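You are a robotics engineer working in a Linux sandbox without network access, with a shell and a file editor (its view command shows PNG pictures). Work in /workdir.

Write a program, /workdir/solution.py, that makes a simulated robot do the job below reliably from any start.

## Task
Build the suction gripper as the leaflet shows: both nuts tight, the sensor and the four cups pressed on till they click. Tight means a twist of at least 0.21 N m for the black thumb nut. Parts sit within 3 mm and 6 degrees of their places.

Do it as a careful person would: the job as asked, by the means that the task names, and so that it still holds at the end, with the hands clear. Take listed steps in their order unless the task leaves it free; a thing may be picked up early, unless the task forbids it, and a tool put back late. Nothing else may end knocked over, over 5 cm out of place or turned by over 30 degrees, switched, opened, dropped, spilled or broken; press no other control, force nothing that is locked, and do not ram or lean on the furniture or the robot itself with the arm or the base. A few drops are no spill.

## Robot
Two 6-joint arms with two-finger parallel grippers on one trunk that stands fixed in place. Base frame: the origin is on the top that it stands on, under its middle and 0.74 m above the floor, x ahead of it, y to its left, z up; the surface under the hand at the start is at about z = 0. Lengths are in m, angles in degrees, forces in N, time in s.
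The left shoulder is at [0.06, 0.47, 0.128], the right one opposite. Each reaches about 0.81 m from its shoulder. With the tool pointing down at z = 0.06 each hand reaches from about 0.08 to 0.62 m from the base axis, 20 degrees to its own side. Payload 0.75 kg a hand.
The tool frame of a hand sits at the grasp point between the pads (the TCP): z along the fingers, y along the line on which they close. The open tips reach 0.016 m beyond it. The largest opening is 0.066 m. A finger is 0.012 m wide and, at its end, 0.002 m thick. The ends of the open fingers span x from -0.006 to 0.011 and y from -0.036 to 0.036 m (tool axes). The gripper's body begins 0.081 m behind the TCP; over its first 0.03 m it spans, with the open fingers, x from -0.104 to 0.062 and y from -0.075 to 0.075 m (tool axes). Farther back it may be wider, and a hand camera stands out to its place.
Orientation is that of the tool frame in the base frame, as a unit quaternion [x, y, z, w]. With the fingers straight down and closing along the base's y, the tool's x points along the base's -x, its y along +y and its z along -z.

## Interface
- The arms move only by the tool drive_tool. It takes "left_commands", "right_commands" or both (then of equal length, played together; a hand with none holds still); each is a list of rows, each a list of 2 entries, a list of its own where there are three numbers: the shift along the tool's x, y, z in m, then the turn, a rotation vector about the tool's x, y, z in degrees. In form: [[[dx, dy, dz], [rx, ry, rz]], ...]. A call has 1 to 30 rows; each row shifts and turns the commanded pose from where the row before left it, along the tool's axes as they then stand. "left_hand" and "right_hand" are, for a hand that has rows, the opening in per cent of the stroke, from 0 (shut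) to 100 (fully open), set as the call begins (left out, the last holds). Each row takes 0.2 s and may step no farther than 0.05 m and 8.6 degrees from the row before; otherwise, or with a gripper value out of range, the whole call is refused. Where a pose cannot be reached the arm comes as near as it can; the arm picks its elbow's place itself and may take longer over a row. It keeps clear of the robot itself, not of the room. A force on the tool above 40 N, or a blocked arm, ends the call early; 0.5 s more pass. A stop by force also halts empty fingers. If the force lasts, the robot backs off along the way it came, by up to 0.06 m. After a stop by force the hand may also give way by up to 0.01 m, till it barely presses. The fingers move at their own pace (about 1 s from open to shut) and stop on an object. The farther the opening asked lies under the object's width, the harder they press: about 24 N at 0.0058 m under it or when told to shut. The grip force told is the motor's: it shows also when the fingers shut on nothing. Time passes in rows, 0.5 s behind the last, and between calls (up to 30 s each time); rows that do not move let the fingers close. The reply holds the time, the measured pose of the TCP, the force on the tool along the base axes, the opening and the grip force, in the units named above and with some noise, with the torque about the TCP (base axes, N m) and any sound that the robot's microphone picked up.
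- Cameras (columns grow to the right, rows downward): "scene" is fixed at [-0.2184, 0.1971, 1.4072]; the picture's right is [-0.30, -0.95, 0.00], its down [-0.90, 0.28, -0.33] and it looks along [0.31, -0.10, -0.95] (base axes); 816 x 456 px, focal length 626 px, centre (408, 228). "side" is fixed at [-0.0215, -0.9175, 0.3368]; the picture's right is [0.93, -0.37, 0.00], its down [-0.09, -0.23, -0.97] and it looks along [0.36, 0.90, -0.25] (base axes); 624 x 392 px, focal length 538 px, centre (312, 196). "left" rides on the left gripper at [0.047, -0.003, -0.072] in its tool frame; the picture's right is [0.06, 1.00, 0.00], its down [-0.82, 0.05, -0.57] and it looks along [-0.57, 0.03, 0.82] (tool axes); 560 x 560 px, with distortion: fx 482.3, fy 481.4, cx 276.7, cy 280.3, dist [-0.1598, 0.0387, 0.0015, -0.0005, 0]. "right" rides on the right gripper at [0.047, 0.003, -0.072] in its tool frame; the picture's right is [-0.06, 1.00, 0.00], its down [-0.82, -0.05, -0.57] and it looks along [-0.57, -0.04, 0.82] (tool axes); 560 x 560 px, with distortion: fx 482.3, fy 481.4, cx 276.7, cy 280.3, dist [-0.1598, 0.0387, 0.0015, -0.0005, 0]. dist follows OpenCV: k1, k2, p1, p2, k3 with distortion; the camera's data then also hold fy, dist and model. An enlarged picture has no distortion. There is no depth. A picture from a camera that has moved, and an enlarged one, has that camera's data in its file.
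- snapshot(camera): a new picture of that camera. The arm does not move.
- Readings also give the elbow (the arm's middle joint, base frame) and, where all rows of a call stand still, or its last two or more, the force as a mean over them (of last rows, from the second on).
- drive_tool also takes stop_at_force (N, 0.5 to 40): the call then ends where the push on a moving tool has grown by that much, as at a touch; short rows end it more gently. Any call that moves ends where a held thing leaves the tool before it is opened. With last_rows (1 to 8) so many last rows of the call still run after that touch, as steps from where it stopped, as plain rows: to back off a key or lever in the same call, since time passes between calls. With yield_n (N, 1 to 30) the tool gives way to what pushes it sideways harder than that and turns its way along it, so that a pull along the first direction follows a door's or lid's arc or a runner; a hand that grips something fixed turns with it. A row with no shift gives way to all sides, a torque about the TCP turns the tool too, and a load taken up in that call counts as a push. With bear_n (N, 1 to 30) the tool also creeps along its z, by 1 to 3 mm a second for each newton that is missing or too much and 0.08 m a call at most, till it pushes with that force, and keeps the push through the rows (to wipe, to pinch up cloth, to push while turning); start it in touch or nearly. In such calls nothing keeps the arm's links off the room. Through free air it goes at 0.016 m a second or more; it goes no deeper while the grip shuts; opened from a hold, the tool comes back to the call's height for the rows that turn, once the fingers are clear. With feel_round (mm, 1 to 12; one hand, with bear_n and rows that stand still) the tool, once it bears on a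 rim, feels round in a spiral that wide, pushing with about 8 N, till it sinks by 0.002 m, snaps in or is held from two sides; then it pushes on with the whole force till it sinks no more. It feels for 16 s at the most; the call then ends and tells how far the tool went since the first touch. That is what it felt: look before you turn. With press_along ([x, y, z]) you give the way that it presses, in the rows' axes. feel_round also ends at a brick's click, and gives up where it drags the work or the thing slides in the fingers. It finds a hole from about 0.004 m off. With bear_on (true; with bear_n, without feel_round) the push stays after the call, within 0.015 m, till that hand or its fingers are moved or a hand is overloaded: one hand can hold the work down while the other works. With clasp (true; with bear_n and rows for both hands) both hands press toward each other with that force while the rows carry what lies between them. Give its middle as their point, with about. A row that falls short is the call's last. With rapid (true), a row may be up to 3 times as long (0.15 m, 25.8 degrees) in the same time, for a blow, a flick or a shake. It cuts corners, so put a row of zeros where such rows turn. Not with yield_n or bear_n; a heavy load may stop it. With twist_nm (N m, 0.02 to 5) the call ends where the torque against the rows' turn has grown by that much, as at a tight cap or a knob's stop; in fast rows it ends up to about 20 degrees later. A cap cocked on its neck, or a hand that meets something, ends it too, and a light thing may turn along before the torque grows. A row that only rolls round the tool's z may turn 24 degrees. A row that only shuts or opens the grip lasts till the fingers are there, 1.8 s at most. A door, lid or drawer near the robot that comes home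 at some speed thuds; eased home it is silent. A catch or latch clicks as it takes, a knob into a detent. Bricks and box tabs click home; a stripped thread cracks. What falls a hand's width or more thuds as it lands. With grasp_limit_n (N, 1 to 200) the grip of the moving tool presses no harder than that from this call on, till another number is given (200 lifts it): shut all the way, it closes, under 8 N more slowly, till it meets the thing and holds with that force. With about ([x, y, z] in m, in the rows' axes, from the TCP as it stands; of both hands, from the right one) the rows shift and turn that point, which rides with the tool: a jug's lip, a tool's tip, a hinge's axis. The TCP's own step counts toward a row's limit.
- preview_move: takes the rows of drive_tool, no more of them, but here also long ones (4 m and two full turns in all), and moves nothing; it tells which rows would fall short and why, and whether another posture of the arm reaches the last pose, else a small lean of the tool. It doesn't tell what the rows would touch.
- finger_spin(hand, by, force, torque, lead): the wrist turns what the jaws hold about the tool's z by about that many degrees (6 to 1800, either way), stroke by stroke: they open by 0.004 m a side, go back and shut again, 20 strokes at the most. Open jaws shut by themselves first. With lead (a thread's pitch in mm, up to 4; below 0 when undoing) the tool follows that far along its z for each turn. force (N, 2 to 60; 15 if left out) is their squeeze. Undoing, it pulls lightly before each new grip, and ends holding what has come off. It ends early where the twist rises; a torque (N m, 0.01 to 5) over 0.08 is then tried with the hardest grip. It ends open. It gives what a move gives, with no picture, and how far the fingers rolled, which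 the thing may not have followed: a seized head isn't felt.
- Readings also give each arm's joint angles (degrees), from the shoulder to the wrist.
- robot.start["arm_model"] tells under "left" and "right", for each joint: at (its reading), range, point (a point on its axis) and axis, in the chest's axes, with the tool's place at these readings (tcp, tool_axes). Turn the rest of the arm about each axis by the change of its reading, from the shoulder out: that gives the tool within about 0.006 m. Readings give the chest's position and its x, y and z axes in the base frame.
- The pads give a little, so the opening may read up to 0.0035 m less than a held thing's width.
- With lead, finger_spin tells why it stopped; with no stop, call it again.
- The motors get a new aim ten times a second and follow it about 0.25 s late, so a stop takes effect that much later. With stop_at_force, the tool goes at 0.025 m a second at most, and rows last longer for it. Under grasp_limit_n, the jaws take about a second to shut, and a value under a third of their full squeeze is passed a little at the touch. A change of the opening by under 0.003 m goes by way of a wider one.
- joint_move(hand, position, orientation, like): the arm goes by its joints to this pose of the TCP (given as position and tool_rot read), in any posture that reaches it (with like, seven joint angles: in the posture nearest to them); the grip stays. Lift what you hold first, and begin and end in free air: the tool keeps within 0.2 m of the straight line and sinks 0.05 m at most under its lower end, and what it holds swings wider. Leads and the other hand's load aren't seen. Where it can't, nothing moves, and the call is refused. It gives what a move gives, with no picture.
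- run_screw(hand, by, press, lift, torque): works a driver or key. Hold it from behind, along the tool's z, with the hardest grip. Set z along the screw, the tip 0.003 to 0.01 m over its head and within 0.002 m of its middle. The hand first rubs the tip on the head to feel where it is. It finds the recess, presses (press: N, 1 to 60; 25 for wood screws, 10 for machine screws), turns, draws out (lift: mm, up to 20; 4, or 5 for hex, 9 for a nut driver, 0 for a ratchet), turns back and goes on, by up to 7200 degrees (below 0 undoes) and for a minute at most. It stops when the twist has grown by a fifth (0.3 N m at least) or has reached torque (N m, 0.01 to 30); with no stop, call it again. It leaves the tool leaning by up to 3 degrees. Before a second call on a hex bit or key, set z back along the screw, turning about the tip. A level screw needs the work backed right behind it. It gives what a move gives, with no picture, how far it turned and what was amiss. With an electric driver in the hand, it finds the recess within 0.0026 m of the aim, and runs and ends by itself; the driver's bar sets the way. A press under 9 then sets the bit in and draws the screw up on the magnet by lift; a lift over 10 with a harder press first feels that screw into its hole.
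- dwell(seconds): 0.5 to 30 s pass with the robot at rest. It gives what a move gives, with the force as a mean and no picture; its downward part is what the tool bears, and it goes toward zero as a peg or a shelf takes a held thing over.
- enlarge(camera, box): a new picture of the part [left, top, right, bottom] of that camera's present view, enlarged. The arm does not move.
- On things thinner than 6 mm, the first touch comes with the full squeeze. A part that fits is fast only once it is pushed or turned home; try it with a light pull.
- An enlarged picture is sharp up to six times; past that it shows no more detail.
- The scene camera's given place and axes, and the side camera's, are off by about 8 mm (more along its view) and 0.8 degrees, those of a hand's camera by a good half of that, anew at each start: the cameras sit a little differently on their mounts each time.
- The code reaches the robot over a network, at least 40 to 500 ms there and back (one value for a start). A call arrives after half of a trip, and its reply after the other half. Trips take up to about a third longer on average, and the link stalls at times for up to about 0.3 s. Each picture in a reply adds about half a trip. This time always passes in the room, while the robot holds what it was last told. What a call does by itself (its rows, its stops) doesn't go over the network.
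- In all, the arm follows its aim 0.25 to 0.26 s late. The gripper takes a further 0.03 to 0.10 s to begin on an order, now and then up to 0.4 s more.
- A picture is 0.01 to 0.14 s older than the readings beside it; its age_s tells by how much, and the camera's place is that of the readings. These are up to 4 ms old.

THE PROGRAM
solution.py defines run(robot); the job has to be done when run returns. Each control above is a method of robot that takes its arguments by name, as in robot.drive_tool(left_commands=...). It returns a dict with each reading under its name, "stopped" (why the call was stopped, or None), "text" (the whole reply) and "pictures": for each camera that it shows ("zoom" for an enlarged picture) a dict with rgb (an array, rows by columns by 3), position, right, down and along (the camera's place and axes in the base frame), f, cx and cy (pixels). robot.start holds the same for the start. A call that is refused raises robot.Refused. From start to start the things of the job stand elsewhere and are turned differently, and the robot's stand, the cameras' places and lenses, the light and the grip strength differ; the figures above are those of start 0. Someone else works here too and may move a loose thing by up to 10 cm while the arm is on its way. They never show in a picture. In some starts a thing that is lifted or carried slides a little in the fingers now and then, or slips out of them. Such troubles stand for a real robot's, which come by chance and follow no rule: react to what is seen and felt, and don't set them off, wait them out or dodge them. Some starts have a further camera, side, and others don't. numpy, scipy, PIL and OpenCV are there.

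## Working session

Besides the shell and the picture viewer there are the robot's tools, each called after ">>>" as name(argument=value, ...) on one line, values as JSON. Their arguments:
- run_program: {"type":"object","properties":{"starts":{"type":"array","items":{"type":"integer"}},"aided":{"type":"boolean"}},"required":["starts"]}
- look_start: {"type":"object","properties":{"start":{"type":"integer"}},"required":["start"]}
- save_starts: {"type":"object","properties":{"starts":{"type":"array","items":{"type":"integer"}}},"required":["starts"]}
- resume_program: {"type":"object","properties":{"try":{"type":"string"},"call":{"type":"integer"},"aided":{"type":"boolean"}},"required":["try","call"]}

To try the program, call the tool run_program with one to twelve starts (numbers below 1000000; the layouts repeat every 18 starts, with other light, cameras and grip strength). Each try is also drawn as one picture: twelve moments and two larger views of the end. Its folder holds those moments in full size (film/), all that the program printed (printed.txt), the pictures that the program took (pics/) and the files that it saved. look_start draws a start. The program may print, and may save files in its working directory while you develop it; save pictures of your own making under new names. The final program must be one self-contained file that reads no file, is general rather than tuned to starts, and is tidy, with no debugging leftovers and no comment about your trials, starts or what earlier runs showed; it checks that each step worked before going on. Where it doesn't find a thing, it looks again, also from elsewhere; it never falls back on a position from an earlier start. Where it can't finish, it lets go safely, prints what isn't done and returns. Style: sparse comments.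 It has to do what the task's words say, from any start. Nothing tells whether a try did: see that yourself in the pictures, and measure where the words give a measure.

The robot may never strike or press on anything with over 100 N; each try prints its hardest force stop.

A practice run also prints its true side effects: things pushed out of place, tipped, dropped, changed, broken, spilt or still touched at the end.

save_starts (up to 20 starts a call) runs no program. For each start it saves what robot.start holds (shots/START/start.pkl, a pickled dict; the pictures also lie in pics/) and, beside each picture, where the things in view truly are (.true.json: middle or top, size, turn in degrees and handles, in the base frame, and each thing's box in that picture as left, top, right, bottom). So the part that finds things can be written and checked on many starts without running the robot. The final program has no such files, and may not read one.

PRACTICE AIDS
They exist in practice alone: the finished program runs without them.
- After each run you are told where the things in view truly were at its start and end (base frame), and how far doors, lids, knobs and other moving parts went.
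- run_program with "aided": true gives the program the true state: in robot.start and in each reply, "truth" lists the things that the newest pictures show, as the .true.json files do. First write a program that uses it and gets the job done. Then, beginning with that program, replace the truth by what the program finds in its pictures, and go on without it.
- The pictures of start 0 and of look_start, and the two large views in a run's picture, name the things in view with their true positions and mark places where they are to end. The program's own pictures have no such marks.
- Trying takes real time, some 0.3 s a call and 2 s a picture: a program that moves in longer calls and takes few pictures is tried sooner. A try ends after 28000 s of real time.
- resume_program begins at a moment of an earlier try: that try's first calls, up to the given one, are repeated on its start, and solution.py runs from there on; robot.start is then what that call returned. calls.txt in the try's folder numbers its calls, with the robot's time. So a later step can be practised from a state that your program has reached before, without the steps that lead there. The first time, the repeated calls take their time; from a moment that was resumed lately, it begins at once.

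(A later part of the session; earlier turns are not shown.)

```bash
cd /workdir/dev; wc -l p*.py d_log.py; cat build.sh; cat p0_head.py p1_geom.py p2_models.py
```

```text
    16 p0_head.py
   223 p1_geom.py
   162 p2_models.py
   214 p3_vision.py
    47 p4_kin.py
   377 p5_arm.py
   165 p6_plan.py
   196 p7_find.py
   248 p8_cell.py
   401 p9_job.py
    93 d_log.py
  2142 total
#!/bin/bash
# usage: build.sh [extra files...]  -> /workdir/solution.py
cd /workdir/dev; cat p[0-9]_*.py "$@" > ../solution.py; python3 -c "import ast;ast.parse(open('/workdir/solution.py').read())"
"""Builds the suction gripper of the leaflet: cross arms, thumb nuts, sensor, springs, cups.

Parts are found in the scene camera, measured in the hand cameras by fitting edge models, and moved
with a friction- and sag-compensated joint model that the same pictures keep calibrated.
"""
import collections
import itertools

import cv2
import numpy as np
from scipy import ndimage, optimize, spatial
from scipy.spatial.transform import Rotation

MM = 0.001
DEG = np.pi / 180
X, Y, Z = np.eye(3)


# ---------------------------------------------------------------- geometry

def unit(v):
    return v / np.maximum(np.linalg.norm(v, axis=-1, keepdims=True), 1e-12)


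def turn(vector):
    return cv2.Rodrigues(np.asarray(vector, float))[0]


def turn_vector(R):
    return Rotation.from_matrix(R).as_rotvec()


def about_y(a):
    c, s = np.cos(a), np.sin(a)
    return np.array([[c, 0, s], [0, 1, 0], [-s, 0, c]])


def about_z(a):
    c, s = np.cos(a), np.sin(a)
    return np.array([[c, -s, 0], [s, c, 0], [0, 0, 1]])


def tool_frame(azimuth, tilt=0.0):
    """Fingers down, the camera's side away from the azimuth; a tilt swings the fingers toward it."""
    return about_z(azimuth) @ about_y(np.pi - tilt)


def pose(R=None, p=(0, 0, 0)):
    T = np.eye(4)
    if R is not None:
        T[:3, :3] = R
    T[:3, 3] = p
    return T


def shift(x=0.0, y=0.0, z=0.0):
    return pose(p=(x, y, z))


def inverse(T):
    return pose(T[:3, :3].T, -T[:3, :3].T @ T[:3, 3])


def apply(T, points):
    return np.asarray(points) @ T[:3, :3].T + T[:3, 3]


def nudge(T, x, about=None):
    """T shifted by x[:3] and turned by x[3:] about a point, all in the outer frame."""
    about = T[:3, 3] if about is None else about
    R = turn(x[3:6])
    return pose(R, about - R @ about + x[:3]) @ T


def difference(A, B):
    """The nudge that takes B to A."""
    return np.r_[A[:3, 3] - B[:3, 3], turn_vector(A[:3, :3] @ B[:3, :3].T)]


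def heading(angle):
    return np.array([np.cos(angle), np.sin(angle), 0.0])


def bearing(v):
    return np.arctan2(v[1], v[0])


def wrap(angle, period=2 * np.pi):
    return (angle + period / 2) % period - period / 2


def lean(T):
    return np.arccos(np.clip(T[2, 2], -1, 1))


class Solids:
    """Convex solids, each the intersection of half-spaces n.p <= d."""

    def __init__(self, planes=()):
        self.planes = list(planes)

    def moved(self, T):
        return Solids(plane @ inverse(T) for plane in self.planes)

    def __add__(self, other):
        return Solids(self.planes + other.planes)

    def table(self):
        sizes = [len(p) for p in self.planes]
        return np.vstack(self.planes), np.cumsum([0] + sizes[:-1])

    def distance(self, points):
        """A lower bound of each point's distance; below zero inside."""
        if not self.planes:
            return np.full(len(points), np.inf)
        planes, starts = self.table()
        return np.maximum.reduceat(planes[:, :3] @ points.T + planes[:, 3:], starts).min(0)

    def hide(self, eye, points, slack=0.25 * MM):
        if not self.planes or not len(points):
            return np.zeros(len(points), bool)
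        planes, starts = self.table()
        height = (planes[:, :3] @ eye + planes[:, 3] + slack)[:, None].astype(np.float32)
        rate = planes[:, :3].astype(np.float32) @ (points - eye).T.astype(np.float32)
        rate[rate == 0] = 1e-12
        t = -height / rate
        enter = np.maximum.reduceat(np.where(rate < 0, t, 0), starts)
        leave = np.minimum.reduceat(np.where(rate > 0, t, 1), starts)
        return (np.maximum(enter, 0) < np.minimum(leave, 1)).any(0)


def circle(count):
    return np.array([heading(a) for a in np.arange(count) * 2 * np.pi / count])


def steps(a, b, length):
    return np.linspace(a, b, int(np.ceil(np.linalg.norm(b - a) / length)) + 1)


def box_skin(lo, hi, grain):
    grid = np.array(list(itertools.product(*(steps(a, b, grain) for a, b in zip(lo, hi)))))
    return grid[(grid[:, :2] == lo[:2]).any(1) | (grid == hi).any(1)]


def box_planes(lo, hi):
    return np.vstack([np.c_[np.eye(3), -np.array(hi)], np.c_[-np.eye(3), np.array(lo)]])


def hull_planes(points):
    """The faces of the points' hull, and planes that touch its edges and corners."""
    normals = unit(np.array([n for n in itertools.product((-1, 0, 1), repeat=3) if any(n)]))
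    normals = np.unique(np.vstack([normals, spatial.ConvexHull(points).equations[:, :3]]).round(7), axis=0)
    return np.c_[normals, -(normals @ points.T).max(1)]


def corners(lo, hi):
    return np.array(list(itertools.product(*zip(lo, hi))), float)


def cone_planes(x, y, r0, z0, r1, z1, sides=16):
    a = np.arange(sides) * 2 * np.pi / sides
    slope = (r1 - r0) / (z1 - z0)
    n = np.c_[np.cos(a), np.sin(a), np.full(sides, -slope)]
    d = (r0 - slope * z0) - max(r0, r1) * (1 - np.cos(np.pi / sides)) + n[:, 0] * x + n[:, 1] * y
    walls = np.c_[n, -d] / np.hypot(1, slope)
    return np.vstack([walls, [0, 0, 1, -z1], [0, 0, -1, z0]])


class Model:
    """The edges, solids and skin points of a rigid thing; its measures are given in mm."""

    def __init__(self, spacing=2.0, grain=4.0):
        self.spacing, self.grain = spacing, grain
        self.points = self.tangents = self.skin = np.zeros((0, 3))
        self.flanks = []
        self.solids = Solids()

    def add(self, points, tangents):
        self.points = np.vstack([self.points, points * MM])
        self.tangents = np.vstack([self.tangents, np.broadcast_to(tangents, points.shape)])

    def cover(self, points):
        self.skin = np.vstack([self.skin, points * MM])

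    def line(self, a, b):
        a, b = np.array(a, float), np.array(b, float)
        n = max(1, round(np.linalg.norm(b - a) / self.spacing))
        self.add(a + np.outer((np.arange(n) + 0.5) / n, b - a), unit(b - a))

    def ring(self, r, z, x=0, y=0):
        out = circle(max(10, round(2 * np.pi * r / self.spacing)))
        self.add(r * out + (x, y, z), np.cross(Z, out))

    def box(self, lo, hi, edges=True):
        self.solids.planes.append(box_planes(np.array(lo) * MM, np.array(hi) * MM))
        self.cover(box_skin(lo, hi, self.grain))
        for a, b in itertools.combinations(corners(lo, hi), 2):
            if edges and np.sum(a != b) == 1:
                self.line(a, b)

    def lathe(self, profile, x=0, y=0, rings=None, sides=16):
        """A turned solid through the (radius, height) points of the profile."""
        for (r0, z0), (r1, z1) in zip(profile, profile[1:]):
            if z1 > z0:
                flank = np.array([x, y, r0, z0, r1, z1]) * MM
                self.flanks.append(flank)
                self.solids.planes.append(cone_planes(*flank, sides))
        for a, b in zip(profile, profile[1:] + [(0, profile[-1][1])]):
            for r, z in steps(np.array(a), np.array(b), self.grain)[:-1]:
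                self.cover(r * circle(4 * int(np.pi * r / self.grain / 2 + 1)) + (x, y, z))
        for i in range(len(profile)) if rings is None else rings:
            self.ring(*profile[i], x, y)

    def join(self, other, T, edges=True):
        """Takes in another model that stands upright at T."""
        self.solids += other.solids.moved(T)
        self.skin = np.vstack([self.skin, apply(T, other.skin)])
        if edges:
            self.points = np.vstack([self.points, apply(T, other.points)])
            self.tangents = np.vstack([self.tangents, other.tangents @ T[:3, :3].T])
            for flank in other.flanks:
                x, y, z = apply(T, (*flank[:2], 0))
                self.flanks.append(np.r_[x, y, flank[2:] + (0, z, 0, z)])
        return self

    def outline(self, eye):
        """Edge points and their tangents as seen from eye, hidden ones included."""
        points, tangents = [self.points], [self.tangents]
        for x, y, r0, z0, r1, z1 in self.flanks:
            away = eye[:2] - (x, y)
            cosine = (r0 + (r1 - r0) * (eye[2] - z0) / (z1 - z0)) / max(np.hypot(*away), 1e-9)
            if abs(cosine) < 1:
                n = max(1, round((z1 - z0) / MM / self.spacing))
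                for side in (-1, 1):
                    out = heading(bearing(away) + side * np.arccos(cosine))
                    a, b = r0 * out + (x, y, z0), r1 * out + (x, y, z1)
                    points.append(a + np.outer((np.arange(n) + 0.5) / n, b - a))
                    tangents.append(np.tile(unit(b - a), (n, 1)))
        return np.vstack(points), np.vstack(tangents)


# ---------------------------------------------------------------- the things

def body_model():
    m = Model(2.5, 6)
    m.lathe([(70, 0), (70, 16)], rings=[1], sides=40)
    m.lathe([(29.5, 16), (29.5, 40)], rings=[0])
    m.box((-99.7, -24.6, 40), (99.7, 24.6, 59.7))
    m.cover(box_skin((-65, -48, 17), (65, 48, 45), 8))
    m.lathe([(11.85, 59.7), (11.85, 74)])
    m.ring(6.35, 74)
    for k in range(6):
        m.ring(7.25, 18.8, *54.1 * heading((30 + 60 * k) * DEG)[:2])
    for side in (-1, 1):
        m.lathe([(4, 59.7), (4, 86), (3, 87)], 70 * side, rings=[2], sides=8)
        for foot, way in ((54.4, -1), (85.7, 1)):
            section = [(foot + way * dx, z) for dx, z in ((0, 59.7), (0, 62.6), (2, 65.6), (7.9, 65.6), (7.9, 59.7))]
            for x, z in section:
                m.line((side * x, -24.6, z), (side * x, 24.6, z))
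            for (x, z) in section[1:3]:
                lo, hi = sorted((side * x, side * section[3][0]))
                m.box((lo, -24.6, 59.7), (hi, 24.6, z), edges=False)
    return m


def cross_arm_model():
    m = Model(2.0, 5)
    m.box((-85, -15, 0), (85, 15, 16))
    m.ring(4.8, 16)
    for side in (-1, 1):
        m.lathe([(3.85, 16), (3.85, 44.6), (3, 44.6), (3, 53.4), (1.8, 54.6)], 70 * side, rings=[0, 1, 4], sides=8)
    return m


def turned_model(spacing, profile, rings, holes=()):
    m = Model(spacing)
    m.lathe(profile, rings=rings, sides=24)
    for hole in holes:
        m.ring(*hole)
    return m


def board_model(length, width, pegs):
    m = Model(3, 6)
    m.box((-length / 2, -width / 2, 0), (length / 2, width / 2, BOARD / MM))
    for x, y, radius, top in pegs:
        m.lathe([(radius, BOARD / MM), (radius, top)], x, y, rings=[1], sides=8)
    return m


def leaflet_model():
    """The leaflet on its easel, facing -x, with the frames round its pictures."""
    m = Model(5, 14)
    foot, top, heel = np.array([(-91, 0, 8), (58, 0, 265), (96.5, 0, 0)])
    half, slope = 210 * Y, unit(top - foot)
    hull = [p + half * side for p in (foot, top, heel, -heel) for side in (-1, 1)]
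    m.solids.planes.append(hull_planes(np.array(hull) * MM))
    for p in (-heel, foot + 128 * slope, foot + 256 * slope, top):
        m.line(p - half, p + half)
    for y in (-210, -100, 0, 100, 210):
        m.line(foot + y * Y, foot + 256 * slope + y * Y)
    for p in np.vstack([-heel, steps(foot, top, m.grain), steps(heel, top, 2 * m.grain)]):
        m.cover(steps(p - half, p + half, m.grain))
    return m


def stand_model():
    """The camera's pole and the feet of both arms."""
    m = Model(10, 12)
    m.lathe([(54, 0), (54, 95), (32, 100), (32, 600)])
    for side in (-1, 1):
        m.lathe([(105, 0), (105, 22), (55, 22), (55, 170)], 60, 470 * side)
    return m


Grip = collections.namedtuple("Grip", "G point width angle cost")


def grips(width, height, angles, pad=(4.5, 0, 12.5), slides=(0,)):
    """Pinches a part at a height, the tool at these angles to its axis; G is the part's pose in the tool's frame."""
    found = []
    for angle, slide in itertools.product(angles, slides):
        R = tool_frame(0, angle * DEG)
        G = inverse(pose(R, (np.array([slide, 0, height]) - R @ pad) * MM))
        cost = 0.3 * (min(abs(angle), 180 - abs(angle)) / 45) ** 2 + abs(slide) / 20
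        found.append(Grip(G, np.array(pad) * MM, width * MM, angle * DEG, cost))
    return found


class Kind:
    """A sort of part: its shape, the heights between which it has its colour, its resting leans and its grips."""

    def __init__(self, name, model, colour, band, leans, holds, travel, spins=24, two_ended=False):
        self.name, self.model, self.colour, self.grips = name, model, colour, holds
        self.leans, self.travel = np.array(leans) * DEG, travel * MM
        self.spins = [pose(about_z(a)) for a in np.arange(spins) * 2 * np.pi / spins]
        self.height = model.skin[:, 2].max()
        self.middle = self.height / 2 * Z
        if two_ended:
            self.spins += [pose(about_y(np.pi), 2 * self.middle) @ spin for spin in self.spins]
        patch = model.skin[np.abs(model.skin[:, 2] / MM - np.mean(band)) < np.ptp(band) / 2 + 0.1]
        self.patch = patch[spatial.ConvexHull(patch).vertices]

    def resting(self, place, slant=0.0, azimuth=0.0):
        """Its pose with the middle over a place and the lowest point level with it."""
        R = about_z(azimuth) @ about_y(slant)
        return pose(R, np.r_[(place - R @ self.middle)[:2], place[2] - (self.model.skin @ R[2]).min()])

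    def attitudes(self, turns):
        """The leans and azimuths that it can rest at, with so many azimuths where they matter."""
        if len(self.spins) == 2:
            return [(0, a) for a in np.arange(turns) * np.pi / turns]
        return [(slant, a) for slant in self.leans
                for a in np.arange(turns if np.sin(slant) > 0.1 else 1) * 2 * np.pi / turns]


BOARD = 12 * MM
BODY, LEAFLET, STAND = body_model(), leaflet_model(), stand_model()
SPRING_BOARD = board_model(180, 110, [(x, y, 4, 24) for x in (-60, 0, 60) for y in (-30, 30)])
CUP_BOARD = board_model(200, 140, [(x, y, 3, 24) for x in (-70, 0) for y in (-37.5, 37.5)] + [(70, 0, 13, 26)])
HOLDER = np.vstack([15 * circle(12) + (70, 0, z) for z in (12, 26)]) * MM
FROM_TOP, FROM_BOTTOM = range(-60, 61, 10), [side * a for side in (-1, 1) for a in (125, 130, 140, 150, 160, 180)]
CROSS_ARM = Kind("cross arm", cross_arm_model(), "blue", (0, 16), [0],
                 grips(30, 10.5, (-25, -12, 0, 12), (4.2, 0, 13), (-15, 0, 15)), 27, spins=2)
NUT = Kind("thumb nut", turned_model(1.2, [(8.1, 0), (8.1, 10), (14.75, 10), (14.75, 22)], [0, 2, 3], [(4.3, 0), (4.3, 22)]),
           "dark", (0, 22), [0, 56, 90, 180],
           grips(29.5, 12, [0], (0.5, 0, 9)) + grips(29.5, 14.5, [a for a in FROM_TOP if a])
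           + grips(29.5, 13.5, FROM_BOTTOM + [-110, -90, -75, 75, 90, 110]), 11)
SENSOR = Kind("sensor", turned_model(1.5, [(6, 0), (6, 12.5), (8.85, 12.5), (8.85, 57.7), (8.4, 60.1), (8.4, 67.7)],
                                     [0, 2, 3, 4, 5]),
              "orange", (60, 68), [0, 90, 180], grips(18, 47, [*FROM_TOP, -90, 90]) + grips(18, 24, FROM_BOTTOM), 12)
SPRING = Kind("spring", turned_model(1.0, [(7.15, 0), (7.15, 28)], [0, 1], [(5.35, 0), (5.35, 28)]),
              "dark", (0, 28), [0, 90], grips(15, 19, FROM_TOP) + grips(15, 14, (-90, -75, 75, 90)), 39, two_ended=True)
CUP = Kind("cup", turned_model(1.4, [(8.95, 0), (8.95, 11.8), (15.7, 17.7), (12, 22), (15.5, 26.4), (12, 30), (20, 37)],
                               [0, 1, 2, 4, 6], [(3.2, 0)]),
           "green", (14, 37), [0, 73, 180],
           grips(40, 36.5, [*FROM_TOP, -75, 75], (4, 0, 10)) + grips(18, 4.5, FROM_BOTTOM), 10)
KINDS = (CROSS_ARM, CUP, SENSOR, NUT, SPRING)

FINGER_EDGES = np.array([(17.3, 21.2, -25), (9.75, 0.1, 17.2), (-0.5, -0.1, 16.55), (-19.35, 5.2, -35)])
FINGER_HULL = np.vstack([FINGER_EDGES, corners((0, 0, 16), (10, 2, 17)), corners((-25, 6, -75), (27, 26, -46))])
# The gripper's rail, camera, motor and wrist as boxes in the tool's frame.
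BULK = np.array([[(-22, -75, -96), (24, 75, -74)], [(20, -12, -90), (60, 12, -72)],
                 [(-107, -25, -136), (-30, 25, -92)], [(-36, -32, -220), (28, 32, -85)]]) * MM


def finger_points(points, opening, side):
    return (points * MM + Y * opening / 2) * (1, side, 1)


def fingers_model(opening):
    m = Model(1.5)
    for side in (-1, 1):
        points = finger_points(FINGER_EDGES, opening, side) / MM
            m.line(a, b)
        m.solids.planes.append(hull_planes(finger_points(FINGER_HULL, opening, side)))
    return m


HAND_SKIN = np.vstack([box_skin(*box, 20 * MM) for box in [*BULK, np.array([(-20, -58, -75), (20, 58, 17)]) * MM]])
```

```bash
cd /workdir/dev; cat p3_vision.py p4_kin.py
```

```text
# ---------------------------------------------------------------- pictures

def grown(mask, radius):
    return cv2.dilate(mask.astype(np.uint8), cv2.getStructuringElement(cv2.MORPH_ELLIPSE, (2 * radius + 1,) * 2)) > 0


def doubled(normals):
    nx, ny = normals.T
    return np.c_[nx * nx - ny * ny, 2 * nx * ny]


class View:
    """One picture, with the means to match model edges in it."""

    def __init__(self, picture):
        self.rgb = picture["rgb"]
        self.size = np.array(self.rgb.shape[1::-1])
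        self.K = np.array([[picture["f"], 0, picture["cx"] - 0.5],
                           [0, picture.get("fy", picture["f"]), picture["cy"] - 0.5], [0, 0, 1]])
        if "dist" in picture:
            maps = cv2.initUndistortRectifyMap(self.K, np.array(picture["dist"], float), None, self.K,
                                               self.rgb.shape[1::-1], cv2.CV_32FC1)
            self.rgb = cv2.remap(self.rgb, *maps, cv2.INTER_CUBIC, borderMode=cv2.BORDER_REPLICATE)
        u, _, v = np.linalg.svd(np.c_[picture["right"], picture["down"], picture["along"]])
        self.camera = pose(u @ v, picture["position"])
        self.lab = cv2.GaussianBlur(cv2.cvtColor(self.rgb.astype(np.float32) / 255, cv2.COLOR_RGB2Lab), (0, 0), 0.8)
        self.gx = cv2.Sobel(self.lab, cv2.CV_32F, 1, 0, scale=1 / 8)
        self.gy = cv2.Sobel(self.lab, cv2.CV_32F, 0, 1, scale=1 / 8)
        self.free = np.ones(self.rgb.shape[:2], bool)
        self.fields = {}

    def project(self, points):
        """Pixels of points given in the camera's frame."""
        return points[:, :2] / np.maximum(points[:, 2:], MM) * self.K.diagonal()[:2] + self.K[:2, 2]

    def pixels(self, points):
        return self.project(apply(inverse(self.camera), np.atleast_2d(points)))

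    def on_level(self, pixels, height):
        pixels = np.atleast_2d(pixels)
        rays = np.c_[pixels, np.ones(len(pixels))] @ (self.camera[:3, :3] @ np.linalg.inv(self.K)).T
        return self.camera[:3, 3] + rays * (height - self.camera[2, 3]) / np.minimum(rays[:, 2:], -0.05)

    def shadow(self, points):
        """The pixels that the hull of points in the camera's frame covers."""
        mask = np.zeros(self.free.shape, np.uint8)
        points = points[points[:, 2] > 0.005]
        if len(points):
            hull = cv2.convexHull(self.project(points).round().astype(np.int32))
            cv2.fillConvexPoly(mask, hull, 1)
        return mask > 0

    def ignore(self, mask, margin=3):
        self.free &= ~grown(mask, margin)
        self.fields.clear()

    def shows(self, pixels, margin=3):
        inside = ((pixels > margin) & (pixels < self.size - 1 - margin)).all(1)
        u, v = np.where(inside[:, None], pixels, 0).round().astype(int).T
        return inside & self.free[v, u]

    def visible(self, model, T, blockers=None):
        """Points and tangents of the model's edges that show when it is at T in the camera's frame."""
        eye = inverse(T)[:3, 3]
        points, tangents = model.outline(eye)
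        seen = apply(T, points)
        keep = self.shows(self.project(seen)) & (seen[:, 2] > 0.01)
        keep[keep] = ~model.solids.hide(eye, points[keep])
        if blockers:
            keep[keep] = ~blockers.hide(np.zeros(3), seen[keep])
        return points[keep], tangents[keep]

    def normals(self, T, points, tangents):
        pixels = self.project(apply(T, points))
        along = unit(self.project(apply(T, points + 1e-4 * tangents)) - pixels)
        return pixels, along[:, ::-1] * (1, -1)

    def edges_near(self, pixels, normals, reach):
        """Offsets and strengths of the edges that cross each normal."""
        steps = np.arange(-reach - 1, reach + 1.5)
        u, v = np.moveaxis(pixels[:, None] + normals[:, None] * steps[:, None], 2, 0).astype(np.float32)
        gx, gy = (cv2.remap(g, u, v, cv2.INTER_LINEAR) for g in (self.gx, self.gy))
        nx, ny = normals.T[:, :, None, None].astype(np.float32)
        across = np.sqrt(np.square(gx * nx + gy * ny).sum(2))
        along = np.sqrt(np.square(gx * ny - gy * nx).sum(2))[:, 1:-1]
        before, here, after = across[:, :-2], across[:, 1:-1], across[:, 2:]
        peak = (here >= before) & (here > after) & (here > 0.7) & (along < 0.6 * here)
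        offsets = steps[1:-1] + 0.5 * (before - after) / np.minimum(before - 2 * here + after, -1e-6)
        return np.where(peak, offsets, 0), np.where(peak, here / (here + 2.5), 0)

    def field(self, blur):
        """The direction of the edges near each pixel, as the cosine and sine of twice its angle."""
        if blur not in self.fields:
            xx, yy, xy = (self.gx ** 2).sum(2), (self.gy ** 2).sum(2), (self.gx * self.gy).sum(2)
            field = np.dstack([xx - yy, 2 * xy]) * (self.free / (xx + yy + 6))[..., None].astype(np.float32)
            self.fields[blur] = cv2.GaussianBlur(field, (0, 0), blur)
        return self.fields[blur]

    def shift_scores(self, pixels, normals, step, reach):
        """How well the edges agree with the picture for every shift, in steps of so many pixels."""
        field = np.ascontiguousarray(self.field(0.7 * step)[::step, ::step])
        cells = (pixels / step).round().astype(int)
        lo, r = cells.min(0), int(np.ceil(reach / step))
        template = np.zeros((*(cells.max(0) - lo + 1)[::-1], 2), np.float32)
        np.add.at(template, tuple((cells - lo).T[::-1]), doubled(normals))
        move = np.float32([[1, 0, r - lo[0]], [0, 1, r - lo[1]]])
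        window = cv2.warpAffine(field, move, tuple(int(n) + 2 * r for n in template.shape[1::-1]),
                                flags=cv2.INTER_NEAREST)
        return cv2.matchTemplate(window, template, cv2.TM_CCORR) / len(pixels)


class Match:
    """A model fitted to a picture: its pose in the camera's frame and how well the edges bear it out."""

    def __init__(self, T, x, information, support, count):
        self.T, self.x, self.information, self.support, self.count = T, x, information, support, count
        self.score = support - 0.004 * (x @ x)


def slopes(view, T, modes, points):
    """Pixel motion of the points for a unit of each mode, a nudge in the camera's frame."""
    seen = apply(T, points)
    base = view.project(seen)
    return np.stack([view.project(seen + 1e-3 * (m[:3] + np.cross(m[3:], seen - T[:3, 3]))) - base
                     for m in modes.T], 2) * 1e3


def refine(view, edges, T, modes, x, widths):
    """Pulls the edge points onto the picture's edges within ever narrower widths."""
    prior = np.eye(len(x))
    for width in widths:
        now = nudge(T, modes @ x)
        pixels, normals = view.normals(now, *edges)
        J = np.einsum("nik,ni->nk", slopes(view, now, modes, edges[0]), normals)
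        offsets, strengths = view.edges_near(pixels, normals, int(2.5 * width + 1.5))
        change = np.zeros(len(x))
        for _ in range(4):
            miss = offsets - (J @ change)[:, None]
            likely = strengths * np.exp(-0.5 * (miss / width) ** 2)
            share = likely / (likely.sum(1, keepdims=True) + 0.15) / (width ** 2 + 3)
            information = J.T @ (J * share.sum(1, keepdims=True))
            change += np.linalg.solve(information + prior, J.T @ (share * miss).sum(1) - x - change)
        x = x + change
    return Match(nudge(T, modes @ x), x, information, likely.max(1).mean(), len(pixels))


def locate(view, model, T, modes, blockers=None):
    """Finds the model near the pose T; each column of modes is one standard deviation of that pose."""
    edges = view.visible(model, T, blockers)
    count = modes.shape[1]
    if len(edges[0]) < 12:
        return Match(T, np.zeros(count), np.zeros((count, count)), 0.0, 0)
    J = slopes(view, T, modes, edges[0])
    slide = J.mean(0)
    spread = slide @ slide.T + np.eye(2)
    bend = (J - slide).reshape(-1, count) / np.sqrt(len(J))
    to_modes = np.linalg.solve(slide.T @ slide + 4 * bend.T @ bend + np.eye(count), slide.T)
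    bends = np.linalg.svd(bend, compute_uv=False)
    step = 2 if bends[0] < 4 else 3
    reach = min(3 * np.sqrt(np.linalg.eigvalsh(spread)[1]) + step, 150)
    rng = np.random.default_rng(0)
    guesses = []
    for trial in range(int(min(np.prod(1 + bends / 2.5), 40))):
        x = rng.normal(size=count) * (trial > 0)
        x -= to_modes @ slide @ x
        scores = view.shift_scores(*view.normals(nudge(T, modes @ x), *edges), step, reach)
        moves = (np.indices(scores.shape)[::-1].reshape(2, -1).T - len(scores) // 2) * step
        scores = scores.ravel() - 0.004 * (moves @ np.linalg.inv(spread) * moves).sum(1)
        for _ in range(2):
            best = scores.argmax()
            guesses.append((scores[best], x + to_modes @ moves[best]))
            scores[np.abs(moves - moves[best]).max(1) < 2.5 * step] = -1
    guesses.sort(key=lambda guess: -guess[0])
    few = tuple(e[::1 + len(e) // 350] for e in edges)
    match = max((refine(view, few, T, modes, x, (3, 2, 1.3)) for _, x in guesses[:5]), key=lambda m: m.score)
    for scale in (5, 3):
        # Leave a wrong local fit along the directions that the picture pins least.
        values, vectors = np.linalg.eigh(match.information + np.eye(count))
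        kicks = [side * vectors[:, k] * min(3 * scale / np.sqrt(values[k]), 1.5)
                 for k in range(min(count, 3)) for side in (-1, 1)]
        match = max([match] + [refine(view, few, T, modes, match.x + kick, (2, 1.3)) for kick in kicks],
                    key=lambda m: m.score)
    edges = view.visible(model, match.T, blockers)
    if len(edges[0]) < 12:
        return Match(T, np.zeros(count), np.zeros((count, count)), 0.0, 0)
    return refine(view, edges, T, modes, match.x, (1.5, 1.0))


def scan(views, model, xs, ys, yaws, step):
    """Tries a model at every place and turn of a grid on the table; gives scores and poses, the best first."""
    shape = (int(np.ptp(xs) / step) + 1, int(np.ptp(ys) / step) + 1)
    middle = np.array([np.mean(xs), np.mean(ys), 0])
    eye = np.mean([view.camera[:3, 3] for view in views], 0) - middle + Z
    layers = [np.dstack([v.field(0.5 * step * v.K[0, 0] / v.camera[2, 3]), v.free.astype(np.float32)]) for v in views]
    found = []
    for yaw in yaws:
        R = about_z(yaw)
        keep = np.flatnonzero(~model.solids.hide(eye @ R, model.points))
        keep = keep[::1 + len(keep) // (250 if len(views) == 1 else 70)]
        points, tangents = model.points[keep] @ R.T, model.tangents[keep] @ R.T
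        total = np.zeros((len(points), *shape[::-1], 2), np.float32)
        for view, layer in zip(views, layers):
            to_camera = inverse(view.camera)
            normals = doubled(view.normals(to_camera, points * Z + view.on_level(view.size * (0.5, 0.35), 0), tangents)[1])
            for point, normal, sums in zip(points, normals, total):
                H = view.K @ np.c_[to_camera[:3, :2] * step, apply(to_camera, point + (xs[0], ys[0], 0))]
                seen = cv2.warpPerspective(layer, H, shape, flags=cv2.INTER_NEAREST | cv2.WARP_INVERSE_MAP)
                sums += cv2.transform(seen, np.array([[*normal, 0], [0, 0, 1]]))
        scores = (total[..., 0] / np.maximum(total[..., 1], 1)).mean(0)
        row, column = np.unravel_index(scores.argmax(), scores.shape)
        found.append((scores.max(), pose(R, (xs[0] + column * step, ys[0] + row * step, 0))))
    return sorted(found, key=lambda entry: -entry[0])


# ---------------------------------------------------------------- kinematics

UPPER_ARM, FOREARM, HAND = 0.30585, 0.3, 0.1997
ELBOW_SET = np.arctan2(0.05955, 0.3)
JOINT_LOW = np.array([-170, -75, 24, -150, 14, -168]) * DEG
JOINT_HIGH = np.array([170, 68, 160, 150, 122, 168]) * DEG


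def links(q, shoulder):
    """Poses of the upper arm, the forearm and the tool."""
    upper = about_z(q[0]) @ about_y(q[1])
    fore = upper @ about_y(q[2])
    elbow = shoulder + UPPER_ARM * upper @ (np.sin(ELBOW_SET), 0, np.cos(ELBOW_SET))
    tool = fore @ about_z(q[3]) @ about_y(q[4]) @ about_z(q[5])
    return pose(upper, shoulder), pose(fore, elbow), pose(tool, elbow + FOREARM * fore[:, 2] + HAND * tool[:, 2])


def forward(q, shoulder):
    return links(q, shoulder)[2]


def backward(T, shoulder):
    """Joint angles for a tool pose, elbow up and wrist bent down; nan where it is out of reach."""
    wrist = T[:3, 3] - HAND * T[:3, 2] - shoulder
    span = np.linalg.norm(wrist)
    cosine = (span ** 2 - UPPER_ARM ** 2 - FOREARM ** 2) / (2 * UPPER_ARM * FOREARM)
    if abs(cosine) > 1:
        return np.full(6, np.nan)
    bend = np.arccos(cosine)
    lean = np.arctan2(np.hypot(*wrist[:2]), wrist[2]) - np.arctan2(FOREARM * np.sin(bend), UPPER_ARM + FOREARM * cosine)
    R = (about_z(bearing(wrist)) @ about_y(lean + bend)).T @ T[:3, :3]
    return np.array([bearing(wrist), lean - ELBOW_SET, bend + ELBOW_SET, bearing(R[:, 2]),
                     np.arccos(np.clip(R[2, 2], -1, 1)), np.arctan2(R[2, 1], -R[2, 0])])


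def jacobian(q, shoulder):
    upper, fore, tool = links(q, shoulder)
    wrist = tool[:3, 3] - HAND * tool[:3, 2]
    axes = np.array([Z, upper[:3, 1], upper[:3, 1], fore[:3, 2], fore[:3, :3] @ about_z(q[3])[:, 1], tool[:3, 2]])
    pivots = np.array([shoulder, shoulder, fore[:3, 3], wrist, wrist, wrist])
    return np.vstack([np.cross(axes, tool[:3, 3] - pivots).T, axes.T])


def in_range(q):
    return bool(np.all((q > JOINT_LOW) & (q < JOINT_HIGH)))
```

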